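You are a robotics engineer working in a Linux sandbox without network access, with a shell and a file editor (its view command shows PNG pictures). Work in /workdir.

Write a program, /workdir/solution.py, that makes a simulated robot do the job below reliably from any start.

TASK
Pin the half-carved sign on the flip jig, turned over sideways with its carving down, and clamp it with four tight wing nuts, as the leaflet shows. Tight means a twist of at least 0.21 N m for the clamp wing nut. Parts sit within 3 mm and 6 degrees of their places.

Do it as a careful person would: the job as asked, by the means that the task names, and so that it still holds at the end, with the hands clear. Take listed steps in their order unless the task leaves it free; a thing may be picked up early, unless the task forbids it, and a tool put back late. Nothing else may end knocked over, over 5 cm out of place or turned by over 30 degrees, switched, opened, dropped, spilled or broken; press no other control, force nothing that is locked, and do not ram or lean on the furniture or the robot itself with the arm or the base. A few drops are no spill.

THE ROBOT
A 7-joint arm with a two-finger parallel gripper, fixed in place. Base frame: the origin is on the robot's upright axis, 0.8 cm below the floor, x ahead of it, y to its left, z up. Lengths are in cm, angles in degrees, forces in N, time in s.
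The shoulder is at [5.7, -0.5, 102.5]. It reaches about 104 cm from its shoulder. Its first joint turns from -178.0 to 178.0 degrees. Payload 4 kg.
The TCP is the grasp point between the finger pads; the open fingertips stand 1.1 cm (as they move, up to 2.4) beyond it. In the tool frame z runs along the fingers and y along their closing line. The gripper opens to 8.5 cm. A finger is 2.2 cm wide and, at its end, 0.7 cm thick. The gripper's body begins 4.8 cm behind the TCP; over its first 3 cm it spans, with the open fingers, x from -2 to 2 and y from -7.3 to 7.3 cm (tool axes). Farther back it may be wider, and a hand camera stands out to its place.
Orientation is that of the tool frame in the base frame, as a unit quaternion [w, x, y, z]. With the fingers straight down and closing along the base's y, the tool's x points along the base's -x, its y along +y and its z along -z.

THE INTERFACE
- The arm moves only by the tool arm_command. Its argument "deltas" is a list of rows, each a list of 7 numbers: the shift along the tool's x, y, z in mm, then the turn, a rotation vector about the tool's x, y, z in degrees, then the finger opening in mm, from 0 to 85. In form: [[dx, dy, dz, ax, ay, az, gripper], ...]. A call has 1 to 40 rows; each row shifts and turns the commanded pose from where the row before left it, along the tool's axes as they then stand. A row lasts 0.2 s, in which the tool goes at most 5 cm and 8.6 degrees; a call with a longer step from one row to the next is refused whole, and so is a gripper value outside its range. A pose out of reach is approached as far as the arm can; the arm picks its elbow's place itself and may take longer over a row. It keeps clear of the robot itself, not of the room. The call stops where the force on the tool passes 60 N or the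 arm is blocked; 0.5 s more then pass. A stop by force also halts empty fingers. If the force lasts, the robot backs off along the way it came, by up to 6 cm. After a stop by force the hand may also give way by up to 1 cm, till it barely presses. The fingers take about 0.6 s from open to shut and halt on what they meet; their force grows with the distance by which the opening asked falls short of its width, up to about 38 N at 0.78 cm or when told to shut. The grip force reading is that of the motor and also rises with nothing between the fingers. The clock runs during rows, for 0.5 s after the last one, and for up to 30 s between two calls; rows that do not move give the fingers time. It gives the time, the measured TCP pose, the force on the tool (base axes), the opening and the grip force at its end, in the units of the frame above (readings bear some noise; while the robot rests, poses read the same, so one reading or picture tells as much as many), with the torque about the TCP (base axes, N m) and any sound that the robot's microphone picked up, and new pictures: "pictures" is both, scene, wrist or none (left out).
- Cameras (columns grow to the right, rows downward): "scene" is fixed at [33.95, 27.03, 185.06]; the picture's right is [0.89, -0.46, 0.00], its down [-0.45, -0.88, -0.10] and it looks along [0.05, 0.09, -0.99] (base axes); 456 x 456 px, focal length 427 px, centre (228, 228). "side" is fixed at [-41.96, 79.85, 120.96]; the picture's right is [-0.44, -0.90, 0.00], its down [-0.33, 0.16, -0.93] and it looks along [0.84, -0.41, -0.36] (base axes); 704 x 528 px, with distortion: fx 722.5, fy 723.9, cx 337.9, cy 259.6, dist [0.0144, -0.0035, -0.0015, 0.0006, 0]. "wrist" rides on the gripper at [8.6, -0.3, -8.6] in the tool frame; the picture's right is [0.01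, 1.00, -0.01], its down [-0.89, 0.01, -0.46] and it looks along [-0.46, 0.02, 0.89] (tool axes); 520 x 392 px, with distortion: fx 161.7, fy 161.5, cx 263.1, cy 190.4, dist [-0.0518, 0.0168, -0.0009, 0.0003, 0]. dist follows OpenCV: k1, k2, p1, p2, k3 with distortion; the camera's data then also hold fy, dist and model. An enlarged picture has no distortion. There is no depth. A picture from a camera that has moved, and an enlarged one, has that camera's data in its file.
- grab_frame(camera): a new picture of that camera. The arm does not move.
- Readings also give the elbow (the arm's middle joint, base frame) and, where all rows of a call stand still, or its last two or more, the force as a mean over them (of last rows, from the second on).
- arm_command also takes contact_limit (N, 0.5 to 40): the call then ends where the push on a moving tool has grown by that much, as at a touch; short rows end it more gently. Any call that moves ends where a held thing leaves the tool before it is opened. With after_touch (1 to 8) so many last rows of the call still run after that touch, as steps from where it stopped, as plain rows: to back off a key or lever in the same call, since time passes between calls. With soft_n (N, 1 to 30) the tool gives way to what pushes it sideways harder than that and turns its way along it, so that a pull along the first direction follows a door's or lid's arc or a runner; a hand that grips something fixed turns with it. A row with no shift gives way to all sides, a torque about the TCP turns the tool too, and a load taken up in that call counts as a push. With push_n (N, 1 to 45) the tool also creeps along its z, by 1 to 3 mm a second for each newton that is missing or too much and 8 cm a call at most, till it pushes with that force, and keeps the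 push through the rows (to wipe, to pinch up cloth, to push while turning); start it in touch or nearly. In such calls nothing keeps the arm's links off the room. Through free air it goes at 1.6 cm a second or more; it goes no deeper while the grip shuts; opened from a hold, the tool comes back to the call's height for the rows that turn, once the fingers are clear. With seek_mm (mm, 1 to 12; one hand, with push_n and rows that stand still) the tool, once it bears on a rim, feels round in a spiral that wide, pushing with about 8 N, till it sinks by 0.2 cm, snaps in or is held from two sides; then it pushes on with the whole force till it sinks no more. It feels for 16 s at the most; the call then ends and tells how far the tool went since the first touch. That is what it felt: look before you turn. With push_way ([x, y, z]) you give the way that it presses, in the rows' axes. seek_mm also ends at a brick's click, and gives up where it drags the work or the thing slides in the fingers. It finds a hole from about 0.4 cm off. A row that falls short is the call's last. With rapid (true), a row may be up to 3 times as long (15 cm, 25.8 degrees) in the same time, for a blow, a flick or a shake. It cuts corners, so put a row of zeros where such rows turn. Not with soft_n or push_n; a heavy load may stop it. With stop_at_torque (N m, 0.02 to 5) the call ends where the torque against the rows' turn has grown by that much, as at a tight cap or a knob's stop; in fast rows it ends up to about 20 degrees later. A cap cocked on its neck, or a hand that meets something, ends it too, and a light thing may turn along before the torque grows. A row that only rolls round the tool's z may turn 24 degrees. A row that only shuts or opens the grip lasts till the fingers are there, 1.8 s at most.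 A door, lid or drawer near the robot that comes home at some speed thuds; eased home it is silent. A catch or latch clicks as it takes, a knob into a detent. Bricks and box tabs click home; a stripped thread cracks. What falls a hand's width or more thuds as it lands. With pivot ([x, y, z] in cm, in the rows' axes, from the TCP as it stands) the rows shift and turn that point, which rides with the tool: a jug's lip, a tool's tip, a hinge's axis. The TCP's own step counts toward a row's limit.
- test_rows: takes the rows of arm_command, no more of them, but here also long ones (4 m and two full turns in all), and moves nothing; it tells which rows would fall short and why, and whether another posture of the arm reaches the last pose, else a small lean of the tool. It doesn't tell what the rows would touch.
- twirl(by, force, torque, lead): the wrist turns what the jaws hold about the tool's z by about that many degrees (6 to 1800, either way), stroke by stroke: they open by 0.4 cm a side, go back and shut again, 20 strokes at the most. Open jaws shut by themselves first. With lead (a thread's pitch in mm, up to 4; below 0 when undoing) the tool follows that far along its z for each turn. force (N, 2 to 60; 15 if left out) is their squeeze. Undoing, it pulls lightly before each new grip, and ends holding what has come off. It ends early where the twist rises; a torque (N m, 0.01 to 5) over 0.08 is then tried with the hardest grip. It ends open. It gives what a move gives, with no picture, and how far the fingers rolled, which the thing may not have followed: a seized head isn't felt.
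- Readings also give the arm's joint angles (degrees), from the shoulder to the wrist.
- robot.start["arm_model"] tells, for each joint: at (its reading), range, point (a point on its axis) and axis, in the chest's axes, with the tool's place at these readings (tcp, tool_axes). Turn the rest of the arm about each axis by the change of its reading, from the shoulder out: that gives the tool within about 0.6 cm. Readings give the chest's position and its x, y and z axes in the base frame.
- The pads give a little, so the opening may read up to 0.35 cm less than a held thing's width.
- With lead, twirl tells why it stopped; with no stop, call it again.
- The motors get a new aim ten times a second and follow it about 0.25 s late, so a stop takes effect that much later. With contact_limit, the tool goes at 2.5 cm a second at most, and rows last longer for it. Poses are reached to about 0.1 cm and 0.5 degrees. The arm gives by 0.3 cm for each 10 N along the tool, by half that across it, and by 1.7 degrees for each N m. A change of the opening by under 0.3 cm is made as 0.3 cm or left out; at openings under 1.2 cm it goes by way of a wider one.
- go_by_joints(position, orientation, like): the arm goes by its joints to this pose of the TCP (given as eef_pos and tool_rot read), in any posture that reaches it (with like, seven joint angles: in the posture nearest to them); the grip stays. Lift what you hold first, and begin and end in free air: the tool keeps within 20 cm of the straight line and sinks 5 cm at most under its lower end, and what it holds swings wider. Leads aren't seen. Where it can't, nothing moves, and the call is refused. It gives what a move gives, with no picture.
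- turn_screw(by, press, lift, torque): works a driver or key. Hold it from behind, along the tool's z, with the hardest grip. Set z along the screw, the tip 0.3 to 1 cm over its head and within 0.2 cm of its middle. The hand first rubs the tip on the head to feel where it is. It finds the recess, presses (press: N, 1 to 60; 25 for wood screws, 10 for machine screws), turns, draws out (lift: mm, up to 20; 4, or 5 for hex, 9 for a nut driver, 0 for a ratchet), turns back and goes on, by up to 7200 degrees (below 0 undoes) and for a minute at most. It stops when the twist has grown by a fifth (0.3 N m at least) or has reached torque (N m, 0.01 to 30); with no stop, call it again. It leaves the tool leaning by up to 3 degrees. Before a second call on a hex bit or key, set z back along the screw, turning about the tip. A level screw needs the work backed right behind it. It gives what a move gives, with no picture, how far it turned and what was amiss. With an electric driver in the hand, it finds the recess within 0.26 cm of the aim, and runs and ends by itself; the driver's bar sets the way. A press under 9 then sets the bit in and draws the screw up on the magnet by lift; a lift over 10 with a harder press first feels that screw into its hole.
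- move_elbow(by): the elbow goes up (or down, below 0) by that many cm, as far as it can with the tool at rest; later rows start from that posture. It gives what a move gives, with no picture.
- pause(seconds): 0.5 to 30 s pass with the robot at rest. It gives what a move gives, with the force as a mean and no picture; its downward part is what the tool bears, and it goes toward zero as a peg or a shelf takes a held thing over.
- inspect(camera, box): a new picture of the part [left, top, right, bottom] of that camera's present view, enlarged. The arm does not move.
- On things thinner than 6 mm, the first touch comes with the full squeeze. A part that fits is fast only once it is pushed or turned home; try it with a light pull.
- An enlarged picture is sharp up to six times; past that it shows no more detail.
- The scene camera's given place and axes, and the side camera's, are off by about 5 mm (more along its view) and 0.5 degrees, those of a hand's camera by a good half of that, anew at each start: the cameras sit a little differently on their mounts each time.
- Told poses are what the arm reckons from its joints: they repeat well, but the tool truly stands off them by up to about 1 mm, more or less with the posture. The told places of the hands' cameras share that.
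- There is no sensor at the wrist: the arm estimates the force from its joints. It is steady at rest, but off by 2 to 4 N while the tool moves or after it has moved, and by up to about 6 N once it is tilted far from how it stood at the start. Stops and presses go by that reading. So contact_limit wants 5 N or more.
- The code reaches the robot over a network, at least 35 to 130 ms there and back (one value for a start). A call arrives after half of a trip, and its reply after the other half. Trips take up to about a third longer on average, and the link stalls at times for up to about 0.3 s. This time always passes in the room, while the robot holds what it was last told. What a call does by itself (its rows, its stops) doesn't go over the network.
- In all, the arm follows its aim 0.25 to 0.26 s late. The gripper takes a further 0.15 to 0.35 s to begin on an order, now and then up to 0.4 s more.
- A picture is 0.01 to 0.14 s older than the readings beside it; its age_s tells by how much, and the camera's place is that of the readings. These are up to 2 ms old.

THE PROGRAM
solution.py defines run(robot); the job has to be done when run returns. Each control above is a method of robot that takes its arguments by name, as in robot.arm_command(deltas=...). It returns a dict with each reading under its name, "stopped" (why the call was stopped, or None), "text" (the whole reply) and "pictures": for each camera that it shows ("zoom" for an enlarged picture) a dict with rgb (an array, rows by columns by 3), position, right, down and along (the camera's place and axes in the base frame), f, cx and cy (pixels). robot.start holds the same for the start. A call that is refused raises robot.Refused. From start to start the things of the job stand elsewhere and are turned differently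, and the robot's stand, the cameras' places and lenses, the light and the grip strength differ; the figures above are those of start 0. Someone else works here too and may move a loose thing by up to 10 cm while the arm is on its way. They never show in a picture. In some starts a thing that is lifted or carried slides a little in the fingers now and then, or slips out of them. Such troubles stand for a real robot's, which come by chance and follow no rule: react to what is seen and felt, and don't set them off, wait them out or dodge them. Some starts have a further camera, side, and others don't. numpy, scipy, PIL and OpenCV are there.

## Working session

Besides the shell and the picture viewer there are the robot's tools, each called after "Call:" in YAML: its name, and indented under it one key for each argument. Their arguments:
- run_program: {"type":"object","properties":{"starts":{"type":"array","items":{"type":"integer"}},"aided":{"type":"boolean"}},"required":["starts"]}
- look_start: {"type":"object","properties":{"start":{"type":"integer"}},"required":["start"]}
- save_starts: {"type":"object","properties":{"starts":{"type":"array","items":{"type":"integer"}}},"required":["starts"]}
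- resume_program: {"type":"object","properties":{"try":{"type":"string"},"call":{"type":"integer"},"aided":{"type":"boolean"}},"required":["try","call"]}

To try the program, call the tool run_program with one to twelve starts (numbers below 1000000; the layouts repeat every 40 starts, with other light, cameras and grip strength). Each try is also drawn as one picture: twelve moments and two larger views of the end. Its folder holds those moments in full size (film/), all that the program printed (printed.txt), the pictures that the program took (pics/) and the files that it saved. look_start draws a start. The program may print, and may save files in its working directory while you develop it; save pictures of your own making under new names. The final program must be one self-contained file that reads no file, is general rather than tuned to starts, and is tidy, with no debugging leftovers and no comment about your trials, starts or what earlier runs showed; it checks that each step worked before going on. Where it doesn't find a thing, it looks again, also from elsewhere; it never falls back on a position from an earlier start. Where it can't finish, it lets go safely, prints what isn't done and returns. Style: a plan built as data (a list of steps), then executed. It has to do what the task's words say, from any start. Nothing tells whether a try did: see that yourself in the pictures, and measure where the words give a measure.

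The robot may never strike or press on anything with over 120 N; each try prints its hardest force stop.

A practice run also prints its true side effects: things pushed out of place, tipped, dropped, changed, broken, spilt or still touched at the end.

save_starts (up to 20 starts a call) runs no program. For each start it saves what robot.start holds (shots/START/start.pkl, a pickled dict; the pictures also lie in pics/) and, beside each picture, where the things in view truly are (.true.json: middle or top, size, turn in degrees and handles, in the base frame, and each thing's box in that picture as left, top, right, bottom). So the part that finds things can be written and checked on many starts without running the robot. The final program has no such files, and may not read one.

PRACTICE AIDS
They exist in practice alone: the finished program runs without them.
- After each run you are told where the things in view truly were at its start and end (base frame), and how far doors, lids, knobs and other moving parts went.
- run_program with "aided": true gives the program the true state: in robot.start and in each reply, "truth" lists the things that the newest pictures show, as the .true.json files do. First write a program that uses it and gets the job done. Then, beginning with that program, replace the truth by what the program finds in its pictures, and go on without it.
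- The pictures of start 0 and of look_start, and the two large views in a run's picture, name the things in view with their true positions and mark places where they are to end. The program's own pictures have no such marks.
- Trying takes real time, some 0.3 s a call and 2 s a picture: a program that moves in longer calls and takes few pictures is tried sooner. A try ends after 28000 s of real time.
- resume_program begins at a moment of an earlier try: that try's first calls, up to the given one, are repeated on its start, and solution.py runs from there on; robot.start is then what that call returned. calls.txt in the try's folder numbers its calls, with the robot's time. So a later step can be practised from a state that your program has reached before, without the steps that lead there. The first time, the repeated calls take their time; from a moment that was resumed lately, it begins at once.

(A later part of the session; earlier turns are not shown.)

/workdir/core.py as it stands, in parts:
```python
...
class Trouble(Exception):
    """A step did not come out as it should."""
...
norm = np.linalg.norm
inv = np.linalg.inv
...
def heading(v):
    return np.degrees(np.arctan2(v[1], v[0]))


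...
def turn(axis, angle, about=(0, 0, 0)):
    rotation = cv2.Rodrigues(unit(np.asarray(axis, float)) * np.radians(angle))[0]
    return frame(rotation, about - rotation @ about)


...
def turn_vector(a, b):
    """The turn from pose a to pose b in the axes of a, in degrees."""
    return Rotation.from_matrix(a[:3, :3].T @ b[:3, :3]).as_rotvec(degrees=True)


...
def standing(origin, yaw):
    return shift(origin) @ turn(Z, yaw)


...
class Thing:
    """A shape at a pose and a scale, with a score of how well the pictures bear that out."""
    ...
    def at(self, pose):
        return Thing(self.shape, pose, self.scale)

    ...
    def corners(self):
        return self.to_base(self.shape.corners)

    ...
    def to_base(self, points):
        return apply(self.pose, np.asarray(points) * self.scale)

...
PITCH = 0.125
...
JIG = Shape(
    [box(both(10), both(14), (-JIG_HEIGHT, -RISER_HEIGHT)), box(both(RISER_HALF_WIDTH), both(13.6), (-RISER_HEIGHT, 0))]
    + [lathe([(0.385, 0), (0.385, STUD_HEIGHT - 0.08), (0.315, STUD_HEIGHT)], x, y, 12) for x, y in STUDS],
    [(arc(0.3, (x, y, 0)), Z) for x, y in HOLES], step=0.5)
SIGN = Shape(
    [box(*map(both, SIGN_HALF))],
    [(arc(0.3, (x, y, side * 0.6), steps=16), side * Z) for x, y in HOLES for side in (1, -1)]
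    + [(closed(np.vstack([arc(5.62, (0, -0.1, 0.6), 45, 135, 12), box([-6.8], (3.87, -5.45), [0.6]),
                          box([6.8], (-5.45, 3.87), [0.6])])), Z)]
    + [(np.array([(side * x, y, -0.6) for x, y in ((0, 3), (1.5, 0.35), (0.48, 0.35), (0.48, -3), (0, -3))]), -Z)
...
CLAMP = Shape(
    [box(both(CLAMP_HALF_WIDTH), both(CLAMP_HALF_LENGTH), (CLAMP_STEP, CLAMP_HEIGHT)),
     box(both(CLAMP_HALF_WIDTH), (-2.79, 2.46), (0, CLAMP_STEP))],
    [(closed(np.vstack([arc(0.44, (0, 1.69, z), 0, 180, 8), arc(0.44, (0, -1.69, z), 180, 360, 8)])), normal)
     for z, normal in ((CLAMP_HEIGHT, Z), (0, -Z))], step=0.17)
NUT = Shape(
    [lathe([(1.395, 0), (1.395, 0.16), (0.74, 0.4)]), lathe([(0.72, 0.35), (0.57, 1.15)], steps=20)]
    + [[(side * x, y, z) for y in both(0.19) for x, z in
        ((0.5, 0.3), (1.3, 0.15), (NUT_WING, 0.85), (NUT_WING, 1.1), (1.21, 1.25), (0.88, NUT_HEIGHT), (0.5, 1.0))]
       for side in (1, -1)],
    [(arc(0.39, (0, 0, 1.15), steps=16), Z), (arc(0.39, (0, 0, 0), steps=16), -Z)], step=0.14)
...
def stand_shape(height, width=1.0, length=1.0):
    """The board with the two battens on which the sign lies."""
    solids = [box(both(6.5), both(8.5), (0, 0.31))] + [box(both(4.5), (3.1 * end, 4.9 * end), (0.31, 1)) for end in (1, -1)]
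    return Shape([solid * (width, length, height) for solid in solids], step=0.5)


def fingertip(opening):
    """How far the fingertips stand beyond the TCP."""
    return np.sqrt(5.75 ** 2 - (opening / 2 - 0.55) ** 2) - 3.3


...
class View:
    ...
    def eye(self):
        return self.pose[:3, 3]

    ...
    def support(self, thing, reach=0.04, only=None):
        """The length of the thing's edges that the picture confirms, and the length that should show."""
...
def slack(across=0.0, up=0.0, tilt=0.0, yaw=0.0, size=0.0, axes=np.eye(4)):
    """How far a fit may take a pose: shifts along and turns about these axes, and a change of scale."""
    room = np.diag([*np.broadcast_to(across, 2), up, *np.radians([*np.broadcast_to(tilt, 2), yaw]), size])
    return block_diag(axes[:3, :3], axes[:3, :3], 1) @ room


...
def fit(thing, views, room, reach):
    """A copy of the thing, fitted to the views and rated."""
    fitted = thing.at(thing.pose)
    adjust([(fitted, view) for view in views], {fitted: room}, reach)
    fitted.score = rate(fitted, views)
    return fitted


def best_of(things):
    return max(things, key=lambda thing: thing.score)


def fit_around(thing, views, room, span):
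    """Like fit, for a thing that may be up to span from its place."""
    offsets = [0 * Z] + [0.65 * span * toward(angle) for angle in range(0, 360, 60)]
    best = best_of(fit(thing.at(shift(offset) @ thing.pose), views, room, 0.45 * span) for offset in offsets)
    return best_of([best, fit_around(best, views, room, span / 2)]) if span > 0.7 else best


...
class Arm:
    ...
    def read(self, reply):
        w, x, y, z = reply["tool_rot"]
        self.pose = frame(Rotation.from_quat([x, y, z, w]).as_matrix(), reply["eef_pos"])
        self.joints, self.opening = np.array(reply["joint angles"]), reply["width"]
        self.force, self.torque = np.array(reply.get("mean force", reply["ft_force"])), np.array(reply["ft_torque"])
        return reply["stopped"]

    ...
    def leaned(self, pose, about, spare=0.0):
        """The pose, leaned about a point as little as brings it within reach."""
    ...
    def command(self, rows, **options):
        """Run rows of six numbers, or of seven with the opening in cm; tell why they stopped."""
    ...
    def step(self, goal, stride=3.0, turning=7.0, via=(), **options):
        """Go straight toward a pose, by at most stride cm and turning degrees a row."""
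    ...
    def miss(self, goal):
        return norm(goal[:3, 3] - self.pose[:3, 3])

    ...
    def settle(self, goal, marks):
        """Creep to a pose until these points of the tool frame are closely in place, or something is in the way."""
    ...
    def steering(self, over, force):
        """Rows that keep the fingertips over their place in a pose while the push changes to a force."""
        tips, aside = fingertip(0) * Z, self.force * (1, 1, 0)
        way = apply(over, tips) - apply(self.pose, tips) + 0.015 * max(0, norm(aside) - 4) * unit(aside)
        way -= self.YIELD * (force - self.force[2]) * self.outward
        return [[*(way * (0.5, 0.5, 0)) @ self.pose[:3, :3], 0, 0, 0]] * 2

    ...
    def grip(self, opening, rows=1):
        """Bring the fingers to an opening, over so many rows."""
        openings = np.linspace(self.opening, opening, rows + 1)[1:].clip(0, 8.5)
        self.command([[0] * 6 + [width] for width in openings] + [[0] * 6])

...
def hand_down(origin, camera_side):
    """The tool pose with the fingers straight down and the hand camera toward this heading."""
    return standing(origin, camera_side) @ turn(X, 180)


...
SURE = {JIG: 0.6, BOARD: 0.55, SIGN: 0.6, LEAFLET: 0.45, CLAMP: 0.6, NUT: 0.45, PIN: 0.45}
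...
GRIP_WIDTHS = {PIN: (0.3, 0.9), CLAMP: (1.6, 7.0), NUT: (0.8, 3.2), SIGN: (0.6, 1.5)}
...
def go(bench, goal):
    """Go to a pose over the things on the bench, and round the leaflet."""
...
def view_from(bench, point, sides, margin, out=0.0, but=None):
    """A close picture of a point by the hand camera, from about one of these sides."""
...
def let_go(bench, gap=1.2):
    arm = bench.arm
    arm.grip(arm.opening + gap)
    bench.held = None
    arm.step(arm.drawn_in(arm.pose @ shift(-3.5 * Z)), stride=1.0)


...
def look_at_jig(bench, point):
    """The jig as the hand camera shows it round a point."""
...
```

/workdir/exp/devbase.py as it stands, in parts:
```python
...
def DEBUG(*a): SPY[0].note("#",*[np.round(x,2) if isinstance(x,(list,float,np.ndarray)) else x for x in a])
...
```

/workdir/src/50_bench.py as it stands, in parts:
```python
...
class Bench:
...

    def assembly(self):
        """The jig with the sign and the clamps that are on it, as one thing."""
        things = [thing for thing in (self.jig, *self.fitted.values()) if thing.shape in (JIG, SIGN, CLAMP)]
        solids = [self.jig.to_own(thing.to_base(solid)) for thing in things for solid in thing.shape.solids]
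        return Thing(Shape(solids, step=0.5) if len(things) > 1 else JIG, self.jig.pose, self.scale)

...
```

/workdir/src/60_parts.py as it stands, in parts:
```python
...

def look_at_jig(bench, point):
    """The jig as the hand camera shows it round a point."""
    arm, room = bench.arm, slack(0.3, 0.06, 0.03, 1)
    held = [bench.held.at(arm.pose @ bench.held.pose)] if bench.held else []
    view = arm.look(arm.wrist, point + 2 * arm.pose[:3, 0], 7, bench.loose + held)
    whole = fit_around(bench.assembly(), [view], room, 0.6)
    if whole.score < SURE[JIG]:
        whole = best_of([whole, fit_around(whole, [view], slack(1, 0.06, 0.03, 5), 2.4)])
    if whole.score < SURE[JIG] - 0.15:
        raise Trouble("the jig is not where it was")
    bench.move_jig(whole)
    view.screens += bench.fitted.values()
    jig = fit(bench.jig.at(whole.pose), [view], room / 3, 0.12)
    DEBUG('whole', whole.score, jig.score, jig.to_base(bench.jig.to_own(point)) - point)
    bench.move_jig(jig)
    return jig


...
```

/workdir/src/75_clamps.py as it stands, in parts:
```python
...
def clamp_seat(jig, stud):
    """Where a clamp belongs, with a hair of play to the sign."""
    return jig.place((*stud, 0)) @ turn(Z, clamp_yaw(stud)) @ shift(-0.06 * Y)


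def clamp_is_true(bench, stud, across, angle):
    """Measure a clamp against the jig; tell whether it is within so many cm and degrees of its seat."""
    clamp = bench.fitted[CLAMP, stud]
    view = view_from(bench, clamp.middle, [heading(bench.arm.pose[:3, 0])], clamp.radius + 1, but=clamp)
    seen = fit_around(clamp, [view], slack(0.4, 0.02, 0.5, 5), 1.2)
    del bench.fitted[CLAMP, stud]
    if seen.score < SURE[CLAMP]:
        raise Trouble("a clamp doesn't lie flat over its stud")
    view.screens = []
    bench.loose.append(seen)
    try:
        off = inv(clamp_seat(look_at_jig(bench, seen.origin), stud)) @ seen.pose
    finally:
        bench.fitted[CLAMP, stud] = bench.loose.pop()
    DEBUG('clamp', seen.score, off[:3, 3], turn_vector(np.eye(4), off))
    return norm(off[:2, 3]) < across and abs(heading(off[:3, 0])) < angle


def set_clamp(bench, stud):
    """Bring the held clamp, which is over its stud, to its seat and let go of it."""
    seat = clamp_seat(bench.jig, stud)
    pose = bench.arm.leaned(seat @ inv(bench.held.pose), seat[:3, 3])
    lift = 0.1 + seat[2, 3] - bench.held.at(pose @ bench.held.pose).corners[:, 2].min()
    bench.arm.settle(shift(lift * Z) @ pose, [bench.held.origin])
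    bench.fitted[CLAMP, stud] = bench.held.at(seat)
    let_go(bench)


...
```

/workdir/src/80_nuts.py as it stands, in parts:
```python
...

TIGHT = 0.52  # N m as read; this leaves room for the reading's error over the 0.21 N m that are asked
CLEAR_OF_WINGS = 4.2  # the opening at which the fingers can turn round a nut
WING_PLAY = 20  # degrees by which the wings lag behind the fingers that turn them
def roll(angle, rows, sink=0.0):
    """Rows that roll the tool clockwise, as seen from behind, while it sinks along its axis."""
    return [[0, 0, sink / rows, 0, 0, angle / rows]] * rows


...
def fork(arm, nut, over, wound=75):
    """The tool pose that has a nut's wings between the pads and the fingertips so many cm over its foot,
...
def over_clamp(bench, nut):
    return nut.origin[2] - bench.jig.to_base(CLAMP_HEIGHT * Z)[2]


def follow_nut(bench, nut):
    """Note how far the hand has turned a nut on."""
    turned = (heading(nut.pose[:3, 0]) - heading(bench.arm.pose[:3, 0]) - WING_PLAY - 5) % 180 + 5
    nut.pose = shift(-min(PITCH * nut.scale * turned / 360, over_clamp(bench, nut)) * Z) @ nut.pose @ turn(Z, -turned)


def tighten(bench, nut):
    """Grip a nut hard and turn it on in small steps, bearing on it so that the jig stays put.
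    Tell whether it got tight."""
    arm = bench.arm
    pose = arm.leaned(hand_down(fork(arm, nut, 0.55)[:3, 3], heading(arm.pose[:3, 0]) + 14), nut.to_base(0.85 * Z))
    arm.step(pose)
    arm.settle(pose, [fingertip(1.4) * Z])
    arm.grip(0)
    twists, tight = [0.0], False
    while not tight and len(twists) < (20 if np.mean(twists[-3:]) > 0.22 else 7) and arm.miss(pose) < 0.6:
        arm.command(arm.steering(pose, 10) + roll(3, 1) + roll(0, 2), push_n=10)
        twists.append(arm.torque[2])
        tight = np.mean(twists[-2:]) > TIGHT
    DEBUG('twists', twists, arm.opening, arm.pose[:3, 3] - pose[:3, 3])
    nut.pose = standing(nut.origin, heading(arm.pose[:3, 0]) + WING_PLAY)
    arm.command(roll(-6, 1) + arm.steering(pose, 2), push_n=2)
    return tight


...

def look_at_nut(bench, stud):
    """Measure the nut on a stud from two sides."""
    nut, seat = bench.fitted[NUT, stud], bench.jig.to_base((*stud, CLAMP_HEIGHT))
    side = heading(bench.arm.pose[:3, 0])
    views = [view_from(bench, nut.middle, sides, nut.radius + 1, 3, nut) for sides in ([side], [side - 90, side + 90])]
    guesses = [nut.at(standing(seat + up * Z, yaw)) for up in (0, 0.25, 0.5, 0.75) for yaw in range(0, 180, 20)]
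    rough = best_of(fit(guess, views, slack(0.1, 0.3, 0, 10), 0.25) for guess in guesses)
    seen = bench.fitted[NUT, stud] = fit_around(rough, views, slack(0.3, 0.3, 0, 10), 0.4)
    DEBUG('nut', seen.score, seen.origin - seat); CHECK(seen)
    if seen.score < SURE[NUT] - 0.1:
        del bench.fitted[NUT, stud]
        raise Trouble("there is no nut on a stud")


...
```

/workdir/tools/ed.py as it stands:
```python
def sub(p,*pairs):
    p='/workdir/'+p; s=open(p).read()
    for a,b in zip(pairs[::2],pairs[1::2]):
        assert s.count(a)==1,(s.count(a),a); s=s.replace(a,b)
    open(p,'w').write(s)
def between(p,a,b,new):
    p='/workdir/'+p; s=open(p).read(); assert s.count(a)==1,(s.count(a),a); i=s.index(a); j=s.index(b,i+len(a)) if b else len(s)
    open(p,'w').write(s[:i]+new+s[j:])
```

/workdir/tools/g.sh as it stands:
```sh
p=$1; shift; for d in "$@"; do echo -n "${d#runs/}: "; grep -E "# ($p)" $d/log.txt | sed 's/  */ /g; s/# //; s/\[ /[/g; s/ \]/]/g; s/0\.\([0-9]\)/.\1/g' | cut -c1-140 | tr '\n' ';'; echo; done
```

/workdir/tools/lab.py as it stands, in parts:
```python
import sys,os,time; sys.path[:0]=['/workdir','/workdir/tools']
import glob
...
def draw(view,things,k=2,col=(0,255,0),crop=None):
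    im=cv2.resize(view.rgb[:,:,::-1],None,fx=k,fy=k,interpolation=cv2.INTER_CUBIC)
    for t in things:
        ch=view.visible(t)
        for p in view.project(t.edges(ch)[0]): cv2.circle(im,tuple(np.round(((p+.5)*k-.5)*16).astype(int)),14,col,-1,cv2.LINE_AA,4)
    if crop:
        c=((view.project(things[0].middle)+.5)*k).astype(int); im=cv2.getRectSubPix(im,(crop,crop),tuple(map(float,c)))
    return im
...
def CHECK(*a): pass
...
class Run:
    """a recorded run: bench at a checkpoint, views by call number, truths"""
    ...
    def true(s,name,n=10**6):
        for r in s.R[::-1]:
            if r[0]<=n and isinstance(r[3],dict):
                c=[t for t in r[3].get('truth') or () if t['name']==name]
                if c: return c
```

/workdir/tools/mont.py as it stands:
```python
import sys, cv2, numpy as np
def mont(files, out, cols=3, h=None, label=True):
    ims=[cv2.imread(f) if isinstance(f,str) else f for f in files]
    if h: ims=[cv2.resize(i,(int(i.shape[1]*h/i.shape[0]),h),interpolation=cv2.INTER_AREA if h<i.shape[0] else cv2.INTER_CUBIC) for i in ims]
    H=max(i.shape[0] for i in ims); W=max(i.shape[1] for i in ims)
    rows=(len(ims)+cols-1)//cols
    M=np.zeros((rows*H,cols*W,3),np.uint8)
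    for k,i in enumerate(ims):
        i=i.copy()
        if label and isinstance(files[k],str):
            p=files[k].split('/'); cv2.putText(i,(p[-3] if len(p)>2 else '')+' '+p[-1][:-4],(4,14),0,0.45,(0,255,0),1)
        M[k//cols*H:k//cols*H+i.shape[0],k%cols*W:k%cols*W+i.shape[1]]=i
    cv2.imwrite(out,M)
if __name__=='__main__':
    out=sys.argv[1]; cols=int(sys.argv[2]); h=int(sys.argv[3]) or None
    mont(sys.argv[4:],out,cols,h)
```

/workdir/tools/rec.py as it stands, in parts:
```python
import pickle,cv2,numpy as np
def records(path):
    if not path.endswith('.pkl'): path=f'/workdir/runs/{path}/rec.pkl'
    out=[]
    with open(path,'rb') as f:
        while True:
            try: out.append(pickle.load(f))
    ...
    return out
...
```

```bash
cd /workdir && cat > /tmp/e.py <<'E'
import sys; sys.path.append('/workdir/tools')
from ed import *
sub('src/80_nuts.py',"TIGHT = 0.52  # N m as read; this leaves room for the reading's error over the 0.21 N m that are asked",
"TIGHT = 0.42  # N m over the twist of the running nut; twice what is asked, as the reading is rough")
between('src/80_nuts.py','def tighten(','def look_at_nut(','''def tighten(bench, nut, running_twist):
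    """Grip a nut hard and turn it on in small steps; tell whether it got tight.
    The longer it resists, the harder the hand bears on it, so that the jig doesn't turn along."""
    arm = bench.arm
    pose = arm.leaned(hand_down(fork(arm, nut, 0.55)[:3, 3], heading(arm.pose[:3, 0]) + 14), nut.to_base(0.85 * Z))
    arm.step(pose)
    arm.settle(pose, [fingertip(1.4) * Z])
    arm.grip(0)
    if arm.opening < GRIP_WIDTHS[NUT][0] * nut.scale:
        raise Trouble("the fingers don't find a nut on its stud")
    twists, push, tight = [0.0], 10, False
    while not tight and len(twists) < (12 if np.mean(twists[-3:]) > 0.15 else 6) and arm.miss(pose) < 0.7:
        arm.command(arm.steering(pose, push) + roll(3, 1) + roll(0, 2), push_n=push)
        twists.append(arm.torque[2] - running_twist)
        tight = np.mean(twists[-2:]) > TIGHT or len(twists) > 7 and np.mean(twists[-6:]) > 0.7 * TIGHT
        push = min(push + 4 * int(twists[-1] > 0.2), 26)
    DEBUG('twists', twists, push, arm.opening, arm.pose[:3, 3] - pose[:3, 3])
    nut.pose = standing(nut.origin, heading(arm.pose[:3, 0]) + WING_PLAY)
    if push > 14:
        arm.command(arm.steering(pose, 10) + roll(0, 2), push_n=10)
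    arm.command(roll(-6, 1) + arm.steering(pose, 2), push_n=2)
    return tight


def wind_nut(bench, stud):
    """Run a nut down in half turns, with its wings loosely between the fingers, and tighten it."""
    arm, nut, running = bench.arm, bench.fitted[NUT, stud], [0.1]
    if arm.miss(fork(arm, nut, 0.6)) > 2:
        arm.grip(CLEAR_OF_WINGS)
        go(bench, fork(arm, nut, 0.6))
    for stroke in range(30):
        pose = fork(arm, nut, 0.6)
        back = (heading(pose[:3, 0]) - heading(arm.pose[:3, 0]) + 45) % 360 - 45
        arm.command([[0] * 6 + [CLEAR_OF_WINGS]] + roll(-back, int(abs(back) / 13) + 1))
        arm.step(pose)
        stopped = arm.command([[0] * 6 + [1.5 * nut.scale]] + roll(180, 15, PITCH * nut.scale / 2), stop_at_torque=0.3)
        follow_nut(bench, nut)
        if not stopped and arm.miss(pose) < 0.5 and arm.torque[2] < np.median(running) + 0.3 and len(running) < 17:
            running.append(arm.torque[2])
        elif tighten(bench, nut, np.median(running)):
            DEBUG('tight', stroke, over_clamp(bench, nut))
            return let_go(bench)
    raise Trouble("a nut doesn't get tight")


''')
between('src/75_clamps.py','def clamp_is_true(','def set_clamp(','''def clamp_is_true(bench, stud, across, angle):
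    """Measure a clamp against the jig; tell whether it is within so many cm and degrees of its seat."""
    clamp, side = bench.fitted[CLAMP, stud], heading(bench.arm.pose[:3, 0])
    for sides in ([side], [side - 90, side + 90]):
        view = view_from(bench, clamp.middle, sides, clamp.radius + 1, but=clamp)
        jig = look_at_jig(bench, clamp.origin)
        seen = fit_around(clamp, [view], slack(0.4, 0.02, 0.5, 5), 1.2)
        if seen.score > SURE[CLAMP] - 0.1:
            bench.fitted[CLAMP, stud] = seen
            off = inv(clamp_seat(jig, stud)) @ seen.pose
            DEBUG('clamp', seen.score, off[:3, 3], turn_vector(np.eye(4), off))
            return norm(off[:2, 3]) < across and abs(heading(off[:3, 0])) < angle
    if (NUT, stud) not in bench.fitted:
        del bench.fitted[CLAMP, stud]
    raise Trouble("a clamp doesn't lie flat over its stud")


''')
E
python3 /tmp/e.py; bash tools/g.sh "clamp [01]" runs/027_start{3,44,10,56,17,7} runs/028_start{4,9,14,19} | sed 's/\[[0-9]*\] clamp //g; s/ \[[^]]*\];/;/g' | cut -c1-260;  bash tools/g.sh "TROUBLE|plan|pinch|down|CHECK sign|CHECK \?|sign|held" runs/028_start11 | cut -c1-1500
```

```text
027_start3: .94 [-.01 -.08 .03];.88 [-.02 .09 -.05];.81 [-.04 -.12 -0.];.9 [-.01 -.03 -.01];.9 [-.04 -.07 -.02];.91 [-.01 .05 -.02];.86 [-0. -.12 .01];.83 [.03 -.07 -.06];
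027_start44: .95 [.04 -.08 .02];.95 [.04 -.01 -.03];.84 [.07 .09 .04];.91 [-.04 .01 -.02];.87 [.03 -.04 -.01];.89 [.03 .02 -.04];.82 [.02 .01 -.02];.87 [-.07 .03 -.02];
027_start10: .79 [.04 -.01 -0.];.88 [.01 .01 -.02];.85 [.05 .04 .02];.89 [0. .08 -.03];.89 [.08 -.06 -.04];.88 [-.03 .02 -.06];.87 [.07 -0. .06];.85 [-.01 .08 -.05];
027_start56: .9 [-.03 -.01 -0.];.89 [0. .1 0.];.93 [-.02 -.03 .02];.91 [-.04 .14 -.05];.89 [.02 .05 .01];.89 [.04 -0. -.03];.89 [.07 .01 -.04];.88 [.02 .05 -.09];
027_start17: .97 [-.02 -.1 -0.];.95 [-.02 .04 -.01];.91 [-.04 -.01 -.02];.95 [-.02 .04 -.02];.86 [.01 -.08 -.02];.87 [-.03 .03 -.05];.86 [-.01 -.03 0.];.84 [-.04 .04 -.01];
027_start7: .93 [.01 -.1 .05];.9 [-.04 .04 .02];.93 [-.04 -.09 .05];.85 [.03 -1.3 -.11];.86 [-.05 .05 0.];.88 [.02 -.01 0.];.88 [.03 -.07 -.05];.86 [.01 .04 .01];.87 [-0. -.09 -.03];
028_start4: .96 [-.02 .01 -.03];.95 [.04 -.06 0.];.89 [.02 -.03 -.04];.88 [.01 -.02 -.04];.88 [-.02 .04 -.07];.81 [-.02 -.01 0.];.86 [.02 -.01 -0.];.9 [.05 .03 -.03];
028_start9: .94 [-.02 -0. -.01];.93 [-.04 -.02 -.03];.95 [-.02 -.01 -.01];.93 [-.03 -.07 -.02];.83 [-.03 -0. -.01];.81 [-.08 -.02 -.03];.83 [-.03 0. -.03];.83 [-.07 -.03 .01];
028_start14: .9 [.02 -.02 -0.];.93 [.04 -.07 .04];.9 [-.03 -.02 .01];.93 [-.02 .1 .02];.85 [.02 -.02 -.03];.85 [.03 -.02 .01];.82 [-.01 -0. -.02];.86 [.02 .04 .05];
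028_start19: .9 [.02 .05 -.02];.96 [-.02 -.07 .01];.94 [-.06 .07 .02];.96 [.02 -.08 .03];.82 [.02 -0. -.01];.76 [.02 -.01 -.02];.82 [-.06 .03 .01];.83 [.02 .01 .02];
028_start11: [74] held .49 [.01 .03 .01] .36;[85] held .55 [0. .05 -0.] 1.04;[96] held .56 [.01 -.05 -0.] .18;[108] TROUBLE a pin doesn't find its hole;[113] TROUBLE injected drop;[184] held .7 [-.03 .06 -.01] .43;[194] held .73 [0. -.07 0.] 1.13;[242] held .87 [-.06 .01 -.05] .36;[274] plan 34 False 35.49 99.78;[279] CHECK sign sc=.89 tilt=.0/0 ERR [.03 .02 0.] 0;[279] CHECK ? sc=.23 tilt=.0/0 ERR [2.75 .65 -.01] 65;[280] plan 34 False .16 .37;[284] pinch 2.75 3.16;[288] sign [.95 .8] moved [-.03 .12 -.08] [-.04 .05 .07] cam [.12 .04 .01] [-.01 -.01 -.02];[288] CHECK sign sc=.00 tilt=33.7/34 ERR [.02 .07 .07] -0;[292] down 1.28 1.52 [.3 .3 3.2];[296] plan 34 False 21.4 62.96;[300] CHECK sign sc=.86 tilt=.0/0 ERR [0. .08 -.07] 0;[300] CHECK ? sc=.38 tilt=.0/0 ERR [.14 .22 -.04] -180;[300] TROUBLE there is no room to take hold of the sign;[314] plan 34 False 84.85 146.91;[320] CHECK sign sc=.92 tilt=.1/0 ERR [0. .06 .01] 0;[320] CHECK ? sc=.37 tilt=.0/0 ERR [.12 .08 -.01] -180;[320] TROUBLE there is no room to take hold of the sign;[334] plan 34 False 84.81 146.6;[340] CHECK sign sc=.88 tilt=.1/0 ERR [-.01 .06 .02] 0;[340] CHECK ? sc=.37 tilt=.0/0 ERR [.16 .21 -.01] -180;[340] TROUBLE there is no room to take hold of the sign;[354] plan 34 False 84.83 146.68;[360] CHECK sign sc=.88 tilt=.1/0 ERR [-.01 .06 .02] 0;[360] CHECK ? sc=.38 tilt=.0/0 ERR [.08 .11 -.01] -180;[360] TROUBLE there is no room to take hold of the sign;[374] plan 34 False 84.77 146.73;[380] CHECK sign sc=.88
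```

```bash
cd /workdir && cat > /tmp/e.py <<'E'
import sys; sys.path.append('/workdir/tools')
from ed import *
sub('src/75_clamps.py','look_at_jig(bench, clamp.origin)','look_at_jig(bench, clamp.origin, [clamp])')
sub('src/60_parts.py','''def look_at_jig(bench, point):
    """The jig as the hand camera shows it round a point."""''','''def look_at_jig(bench, point, doubtful=()):
    """The jig as the hand camera shows it round a point. The doubtful things on it don't serve as marks."""''',
'''bench.loose + held)
    whole = fit_around(bench.assembly(), [view], room, 0.6)''','''[*bench.loose, *held, *doubtful])
    whole = fit_around(bench.assembly(doubtful), [view], room, 0.6)''',
'''        whole = best_of([whole, fit_around(whole, [view], slack(1, 0.06, 0.03, 5), 2.4)])
''','''        turned = [whole.at(turn(Z, angle, point) @ bench.jig.pose) for angle in (0, -7, 7, -14)]
        whole = best_of([whole] + [fit_around(guess, [view], slack(1, 0.06, 0.03, 5), 2.4) for guess in turned])
''')
sub('src/50_bench.py','''    def assembly(self):
        """The jig with the sign and the clamps that are on it, as one thing."""
        things = [thing for thing in (self.jig, *self.fitted.values()) if thing.shape in (JIG, SIGN, CLAMP)]
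''','''    def assembly(self, without=()):
        """The jig with the sign and the clamps that are on it, as one thing."""
        things = [thing for thing in (self.jig, *self.fitted.values())
                  if thing.shape in (JIG, SIGN, CLAMP) and thing not in without]
''')
E
python3 /tmp/e.py; bash tools/g.sh "CHECK \?" runs/02[678]* | sed 's/\[[0-9]*\] CHECK ? sc=//g; s/tilt=[^ ]* ERR//g' | grep -v ": $" | cut -c1-110; python3 tools/show.py 4 300 028_start11:278,279,299,300
```

```text
026_start0: .46  [.03 -.42 -.01] -180;
026_start16: .42  [.03 .57 -.03] 180;
026_start2: .27  [-.33 -.45 -.06] 180;
026_start7: .37  [-.42 .82 .01] -180;
027_start10: .40  [.02 .51 .06] -179;.35  [.4 .29 .04] -180;
027_start17: .30  [.08 .3 -.02] 180;.38  [-.01 .43 .05] -180;
027_start3: .39  [-2.82 .89 .08] 90;.38  [-.48 -.7 .07] -180;.30  [-2.27 -.52 .05] 92;
027_start4: .25  [-1.83 1.3 .04] 91;
027_start44: .25  [-2.27 -.73 -.02] -179;
027_start47: .48  [.05 .06 0.] -180;
027_start50: .42  [-.33 .34 -.04] -180;.34  [-.64 1.51 0.] 60;.28  [-.8 -.28 -0.] -180;
027_start56: .37  [.37 .24 .12] 179;
027_start7: .46  [-.3 .06 .02] 180;
028_start11: .23  [2.75 .65 -.01] 65;.38  [.14 .22 -.04] -180;.37  [.12 .08 -.01] -180;.37  [.16 .21 -.01] -18
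028_start14: .27  [-.89 -.37 -.06] 112;.29  [-1.74 -2.11 -.09] 90;
028_start19: .28  [-.58 -.86 .03] 179;.29  [.04 .68 -.02] 179;.29  [.19 .02 -.06] 180;
028_start4: .27  [-3.88 2.49 .05] -179;
028_start47: .49  [.18 .11 .01] -180;
028_start9: .43  [-.29 -.04 -0.] -180;.32  [-.25 -.03 -.02] -180;.38  [-.2 .23 -.04] -180;.38  [.06 -.08 -.01]
```

View /workdir/view/m.png

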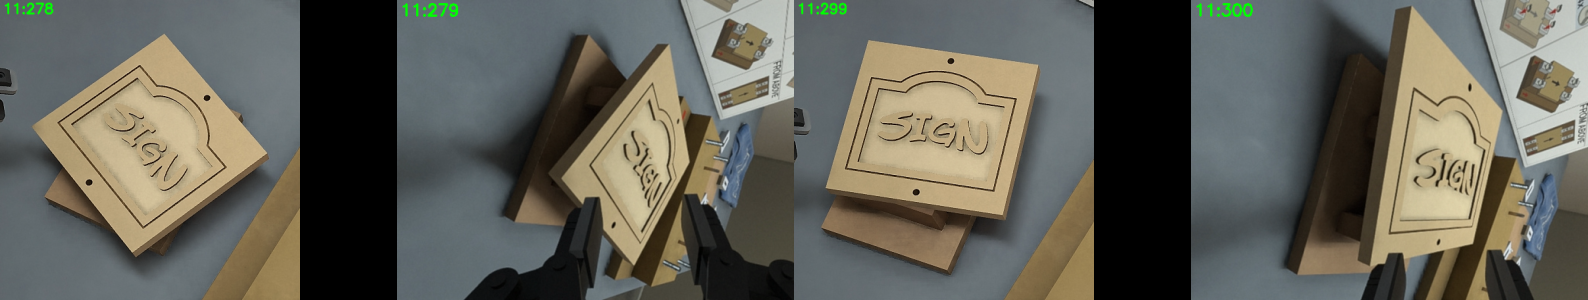

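```bash
cd /workdir && cat > /tmp/standdata.py <<'E'
exec(open('/workdir/tools/lab.py').read())
import re,pickle
def cases(pat='runs/02[678]*'):
    for d in sorted(glob.glob(pat)):
        ns=[int(n) for n in re.findall(r'\[(\d+)\] # CHECK \?',open(d+'/log.txt').read())][:2]
        if not ns: continue
        r=Run(d[5:],ns[0]); b=r.b
        for n in ns:
            V=[r.view(n-1),r.view(n)]
            s=r.true('half-carved sign',n)[0]; t=(r.true('batten board',n) or r.true('batten board'))[0]
            sign=fit(Thing(SIGN,standing(s['centre'],s['yaw']),b.scale),V,slack(.5,.3,.1,3),.3)
            for v in V: v.screens+=[sign,b.jig]
            yield d[5:],n,r,b,V,sign,t
E
cat > /tmp/a.py <<'E'
exec(open('/tmp/standdata.py').read())
ims=[]
for name,n,r,b,V,sign,t in cases('runs/028*'):
    h=sign.corners[:,2].min()-b.level
    st=Thing(stand_shape(h,t['size'][0]/13,t['size'][1]/17),standing([*t['centre'][:2],b.level],t['yaw']))
    f=fit(st,V,slack(.3,0,0,1),.3); print(name,n,t['size'],round(f.score,2),[np.round(v.support(f)).tolist() for v in V],(sign.origin-st.origin)[:2]@st.pose[:2,:2])
    if len(ims)<8 and name[9:] in('11','14','4') : ims+=[draw(v,[f]) for v in V]
mont(ims[:2]+ims[4:],'view/m.png',4,330)
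E
python3 /tmp/a.py
```

```text
028_start11 279 [13.3, 16.5, 5.5] 0.41 [[46.0, 157.0], [75.0, 136.0]] [2.065 0.084]
028_start11 300 [13.3, 16.5, 5.5] 0.44 [[78.0, 161.0], [56.0, 140.0]] [1.573 3.357]
028_start14 326 [12.8, 16.8, 5.4] 0.23 [[28.0, 155.0], [39.0, 132.0]] [2.715 0.037]
028_start14 346 [12.8, 16.8, 5.4] 0.4 [[71.0, 155.0], [48.0, 141.0]] [-0.146  0.557]
028_start19 199 [13.6, 16.0, 6.2] 0.34 [[30.0, 137.0], [66.0, 141.0]] [ 0.48  -1.331]
028_start19 205 [13.6, 16.0, 6.2] 0.38 [[32.0, 137.0], [75.0, 145.0]] [ 0.466 -1.327]
028_start4 366 [13.2, 15.9, 5.4] 0.32 [[32.0, 133.0], [57.0, 137.0]] [-1.825 -1.436]
028_start47 299 [12.2, 17.3, 5.7] 0.56 [[94.0, 142.0], [66.0, 141.0]] [-1.441  0.061]
028_start9 203 [13.4, 17.2, 5.6] 0.46 [[51.0, 165.0], [102.0, 166.0]] [0.992 0.529]
028_start9 211 [13.4, 17.2, 5.6] 0.35 [[44.0, 165.0], [66.0, 150.0]] [1.005 0.54 ]
```

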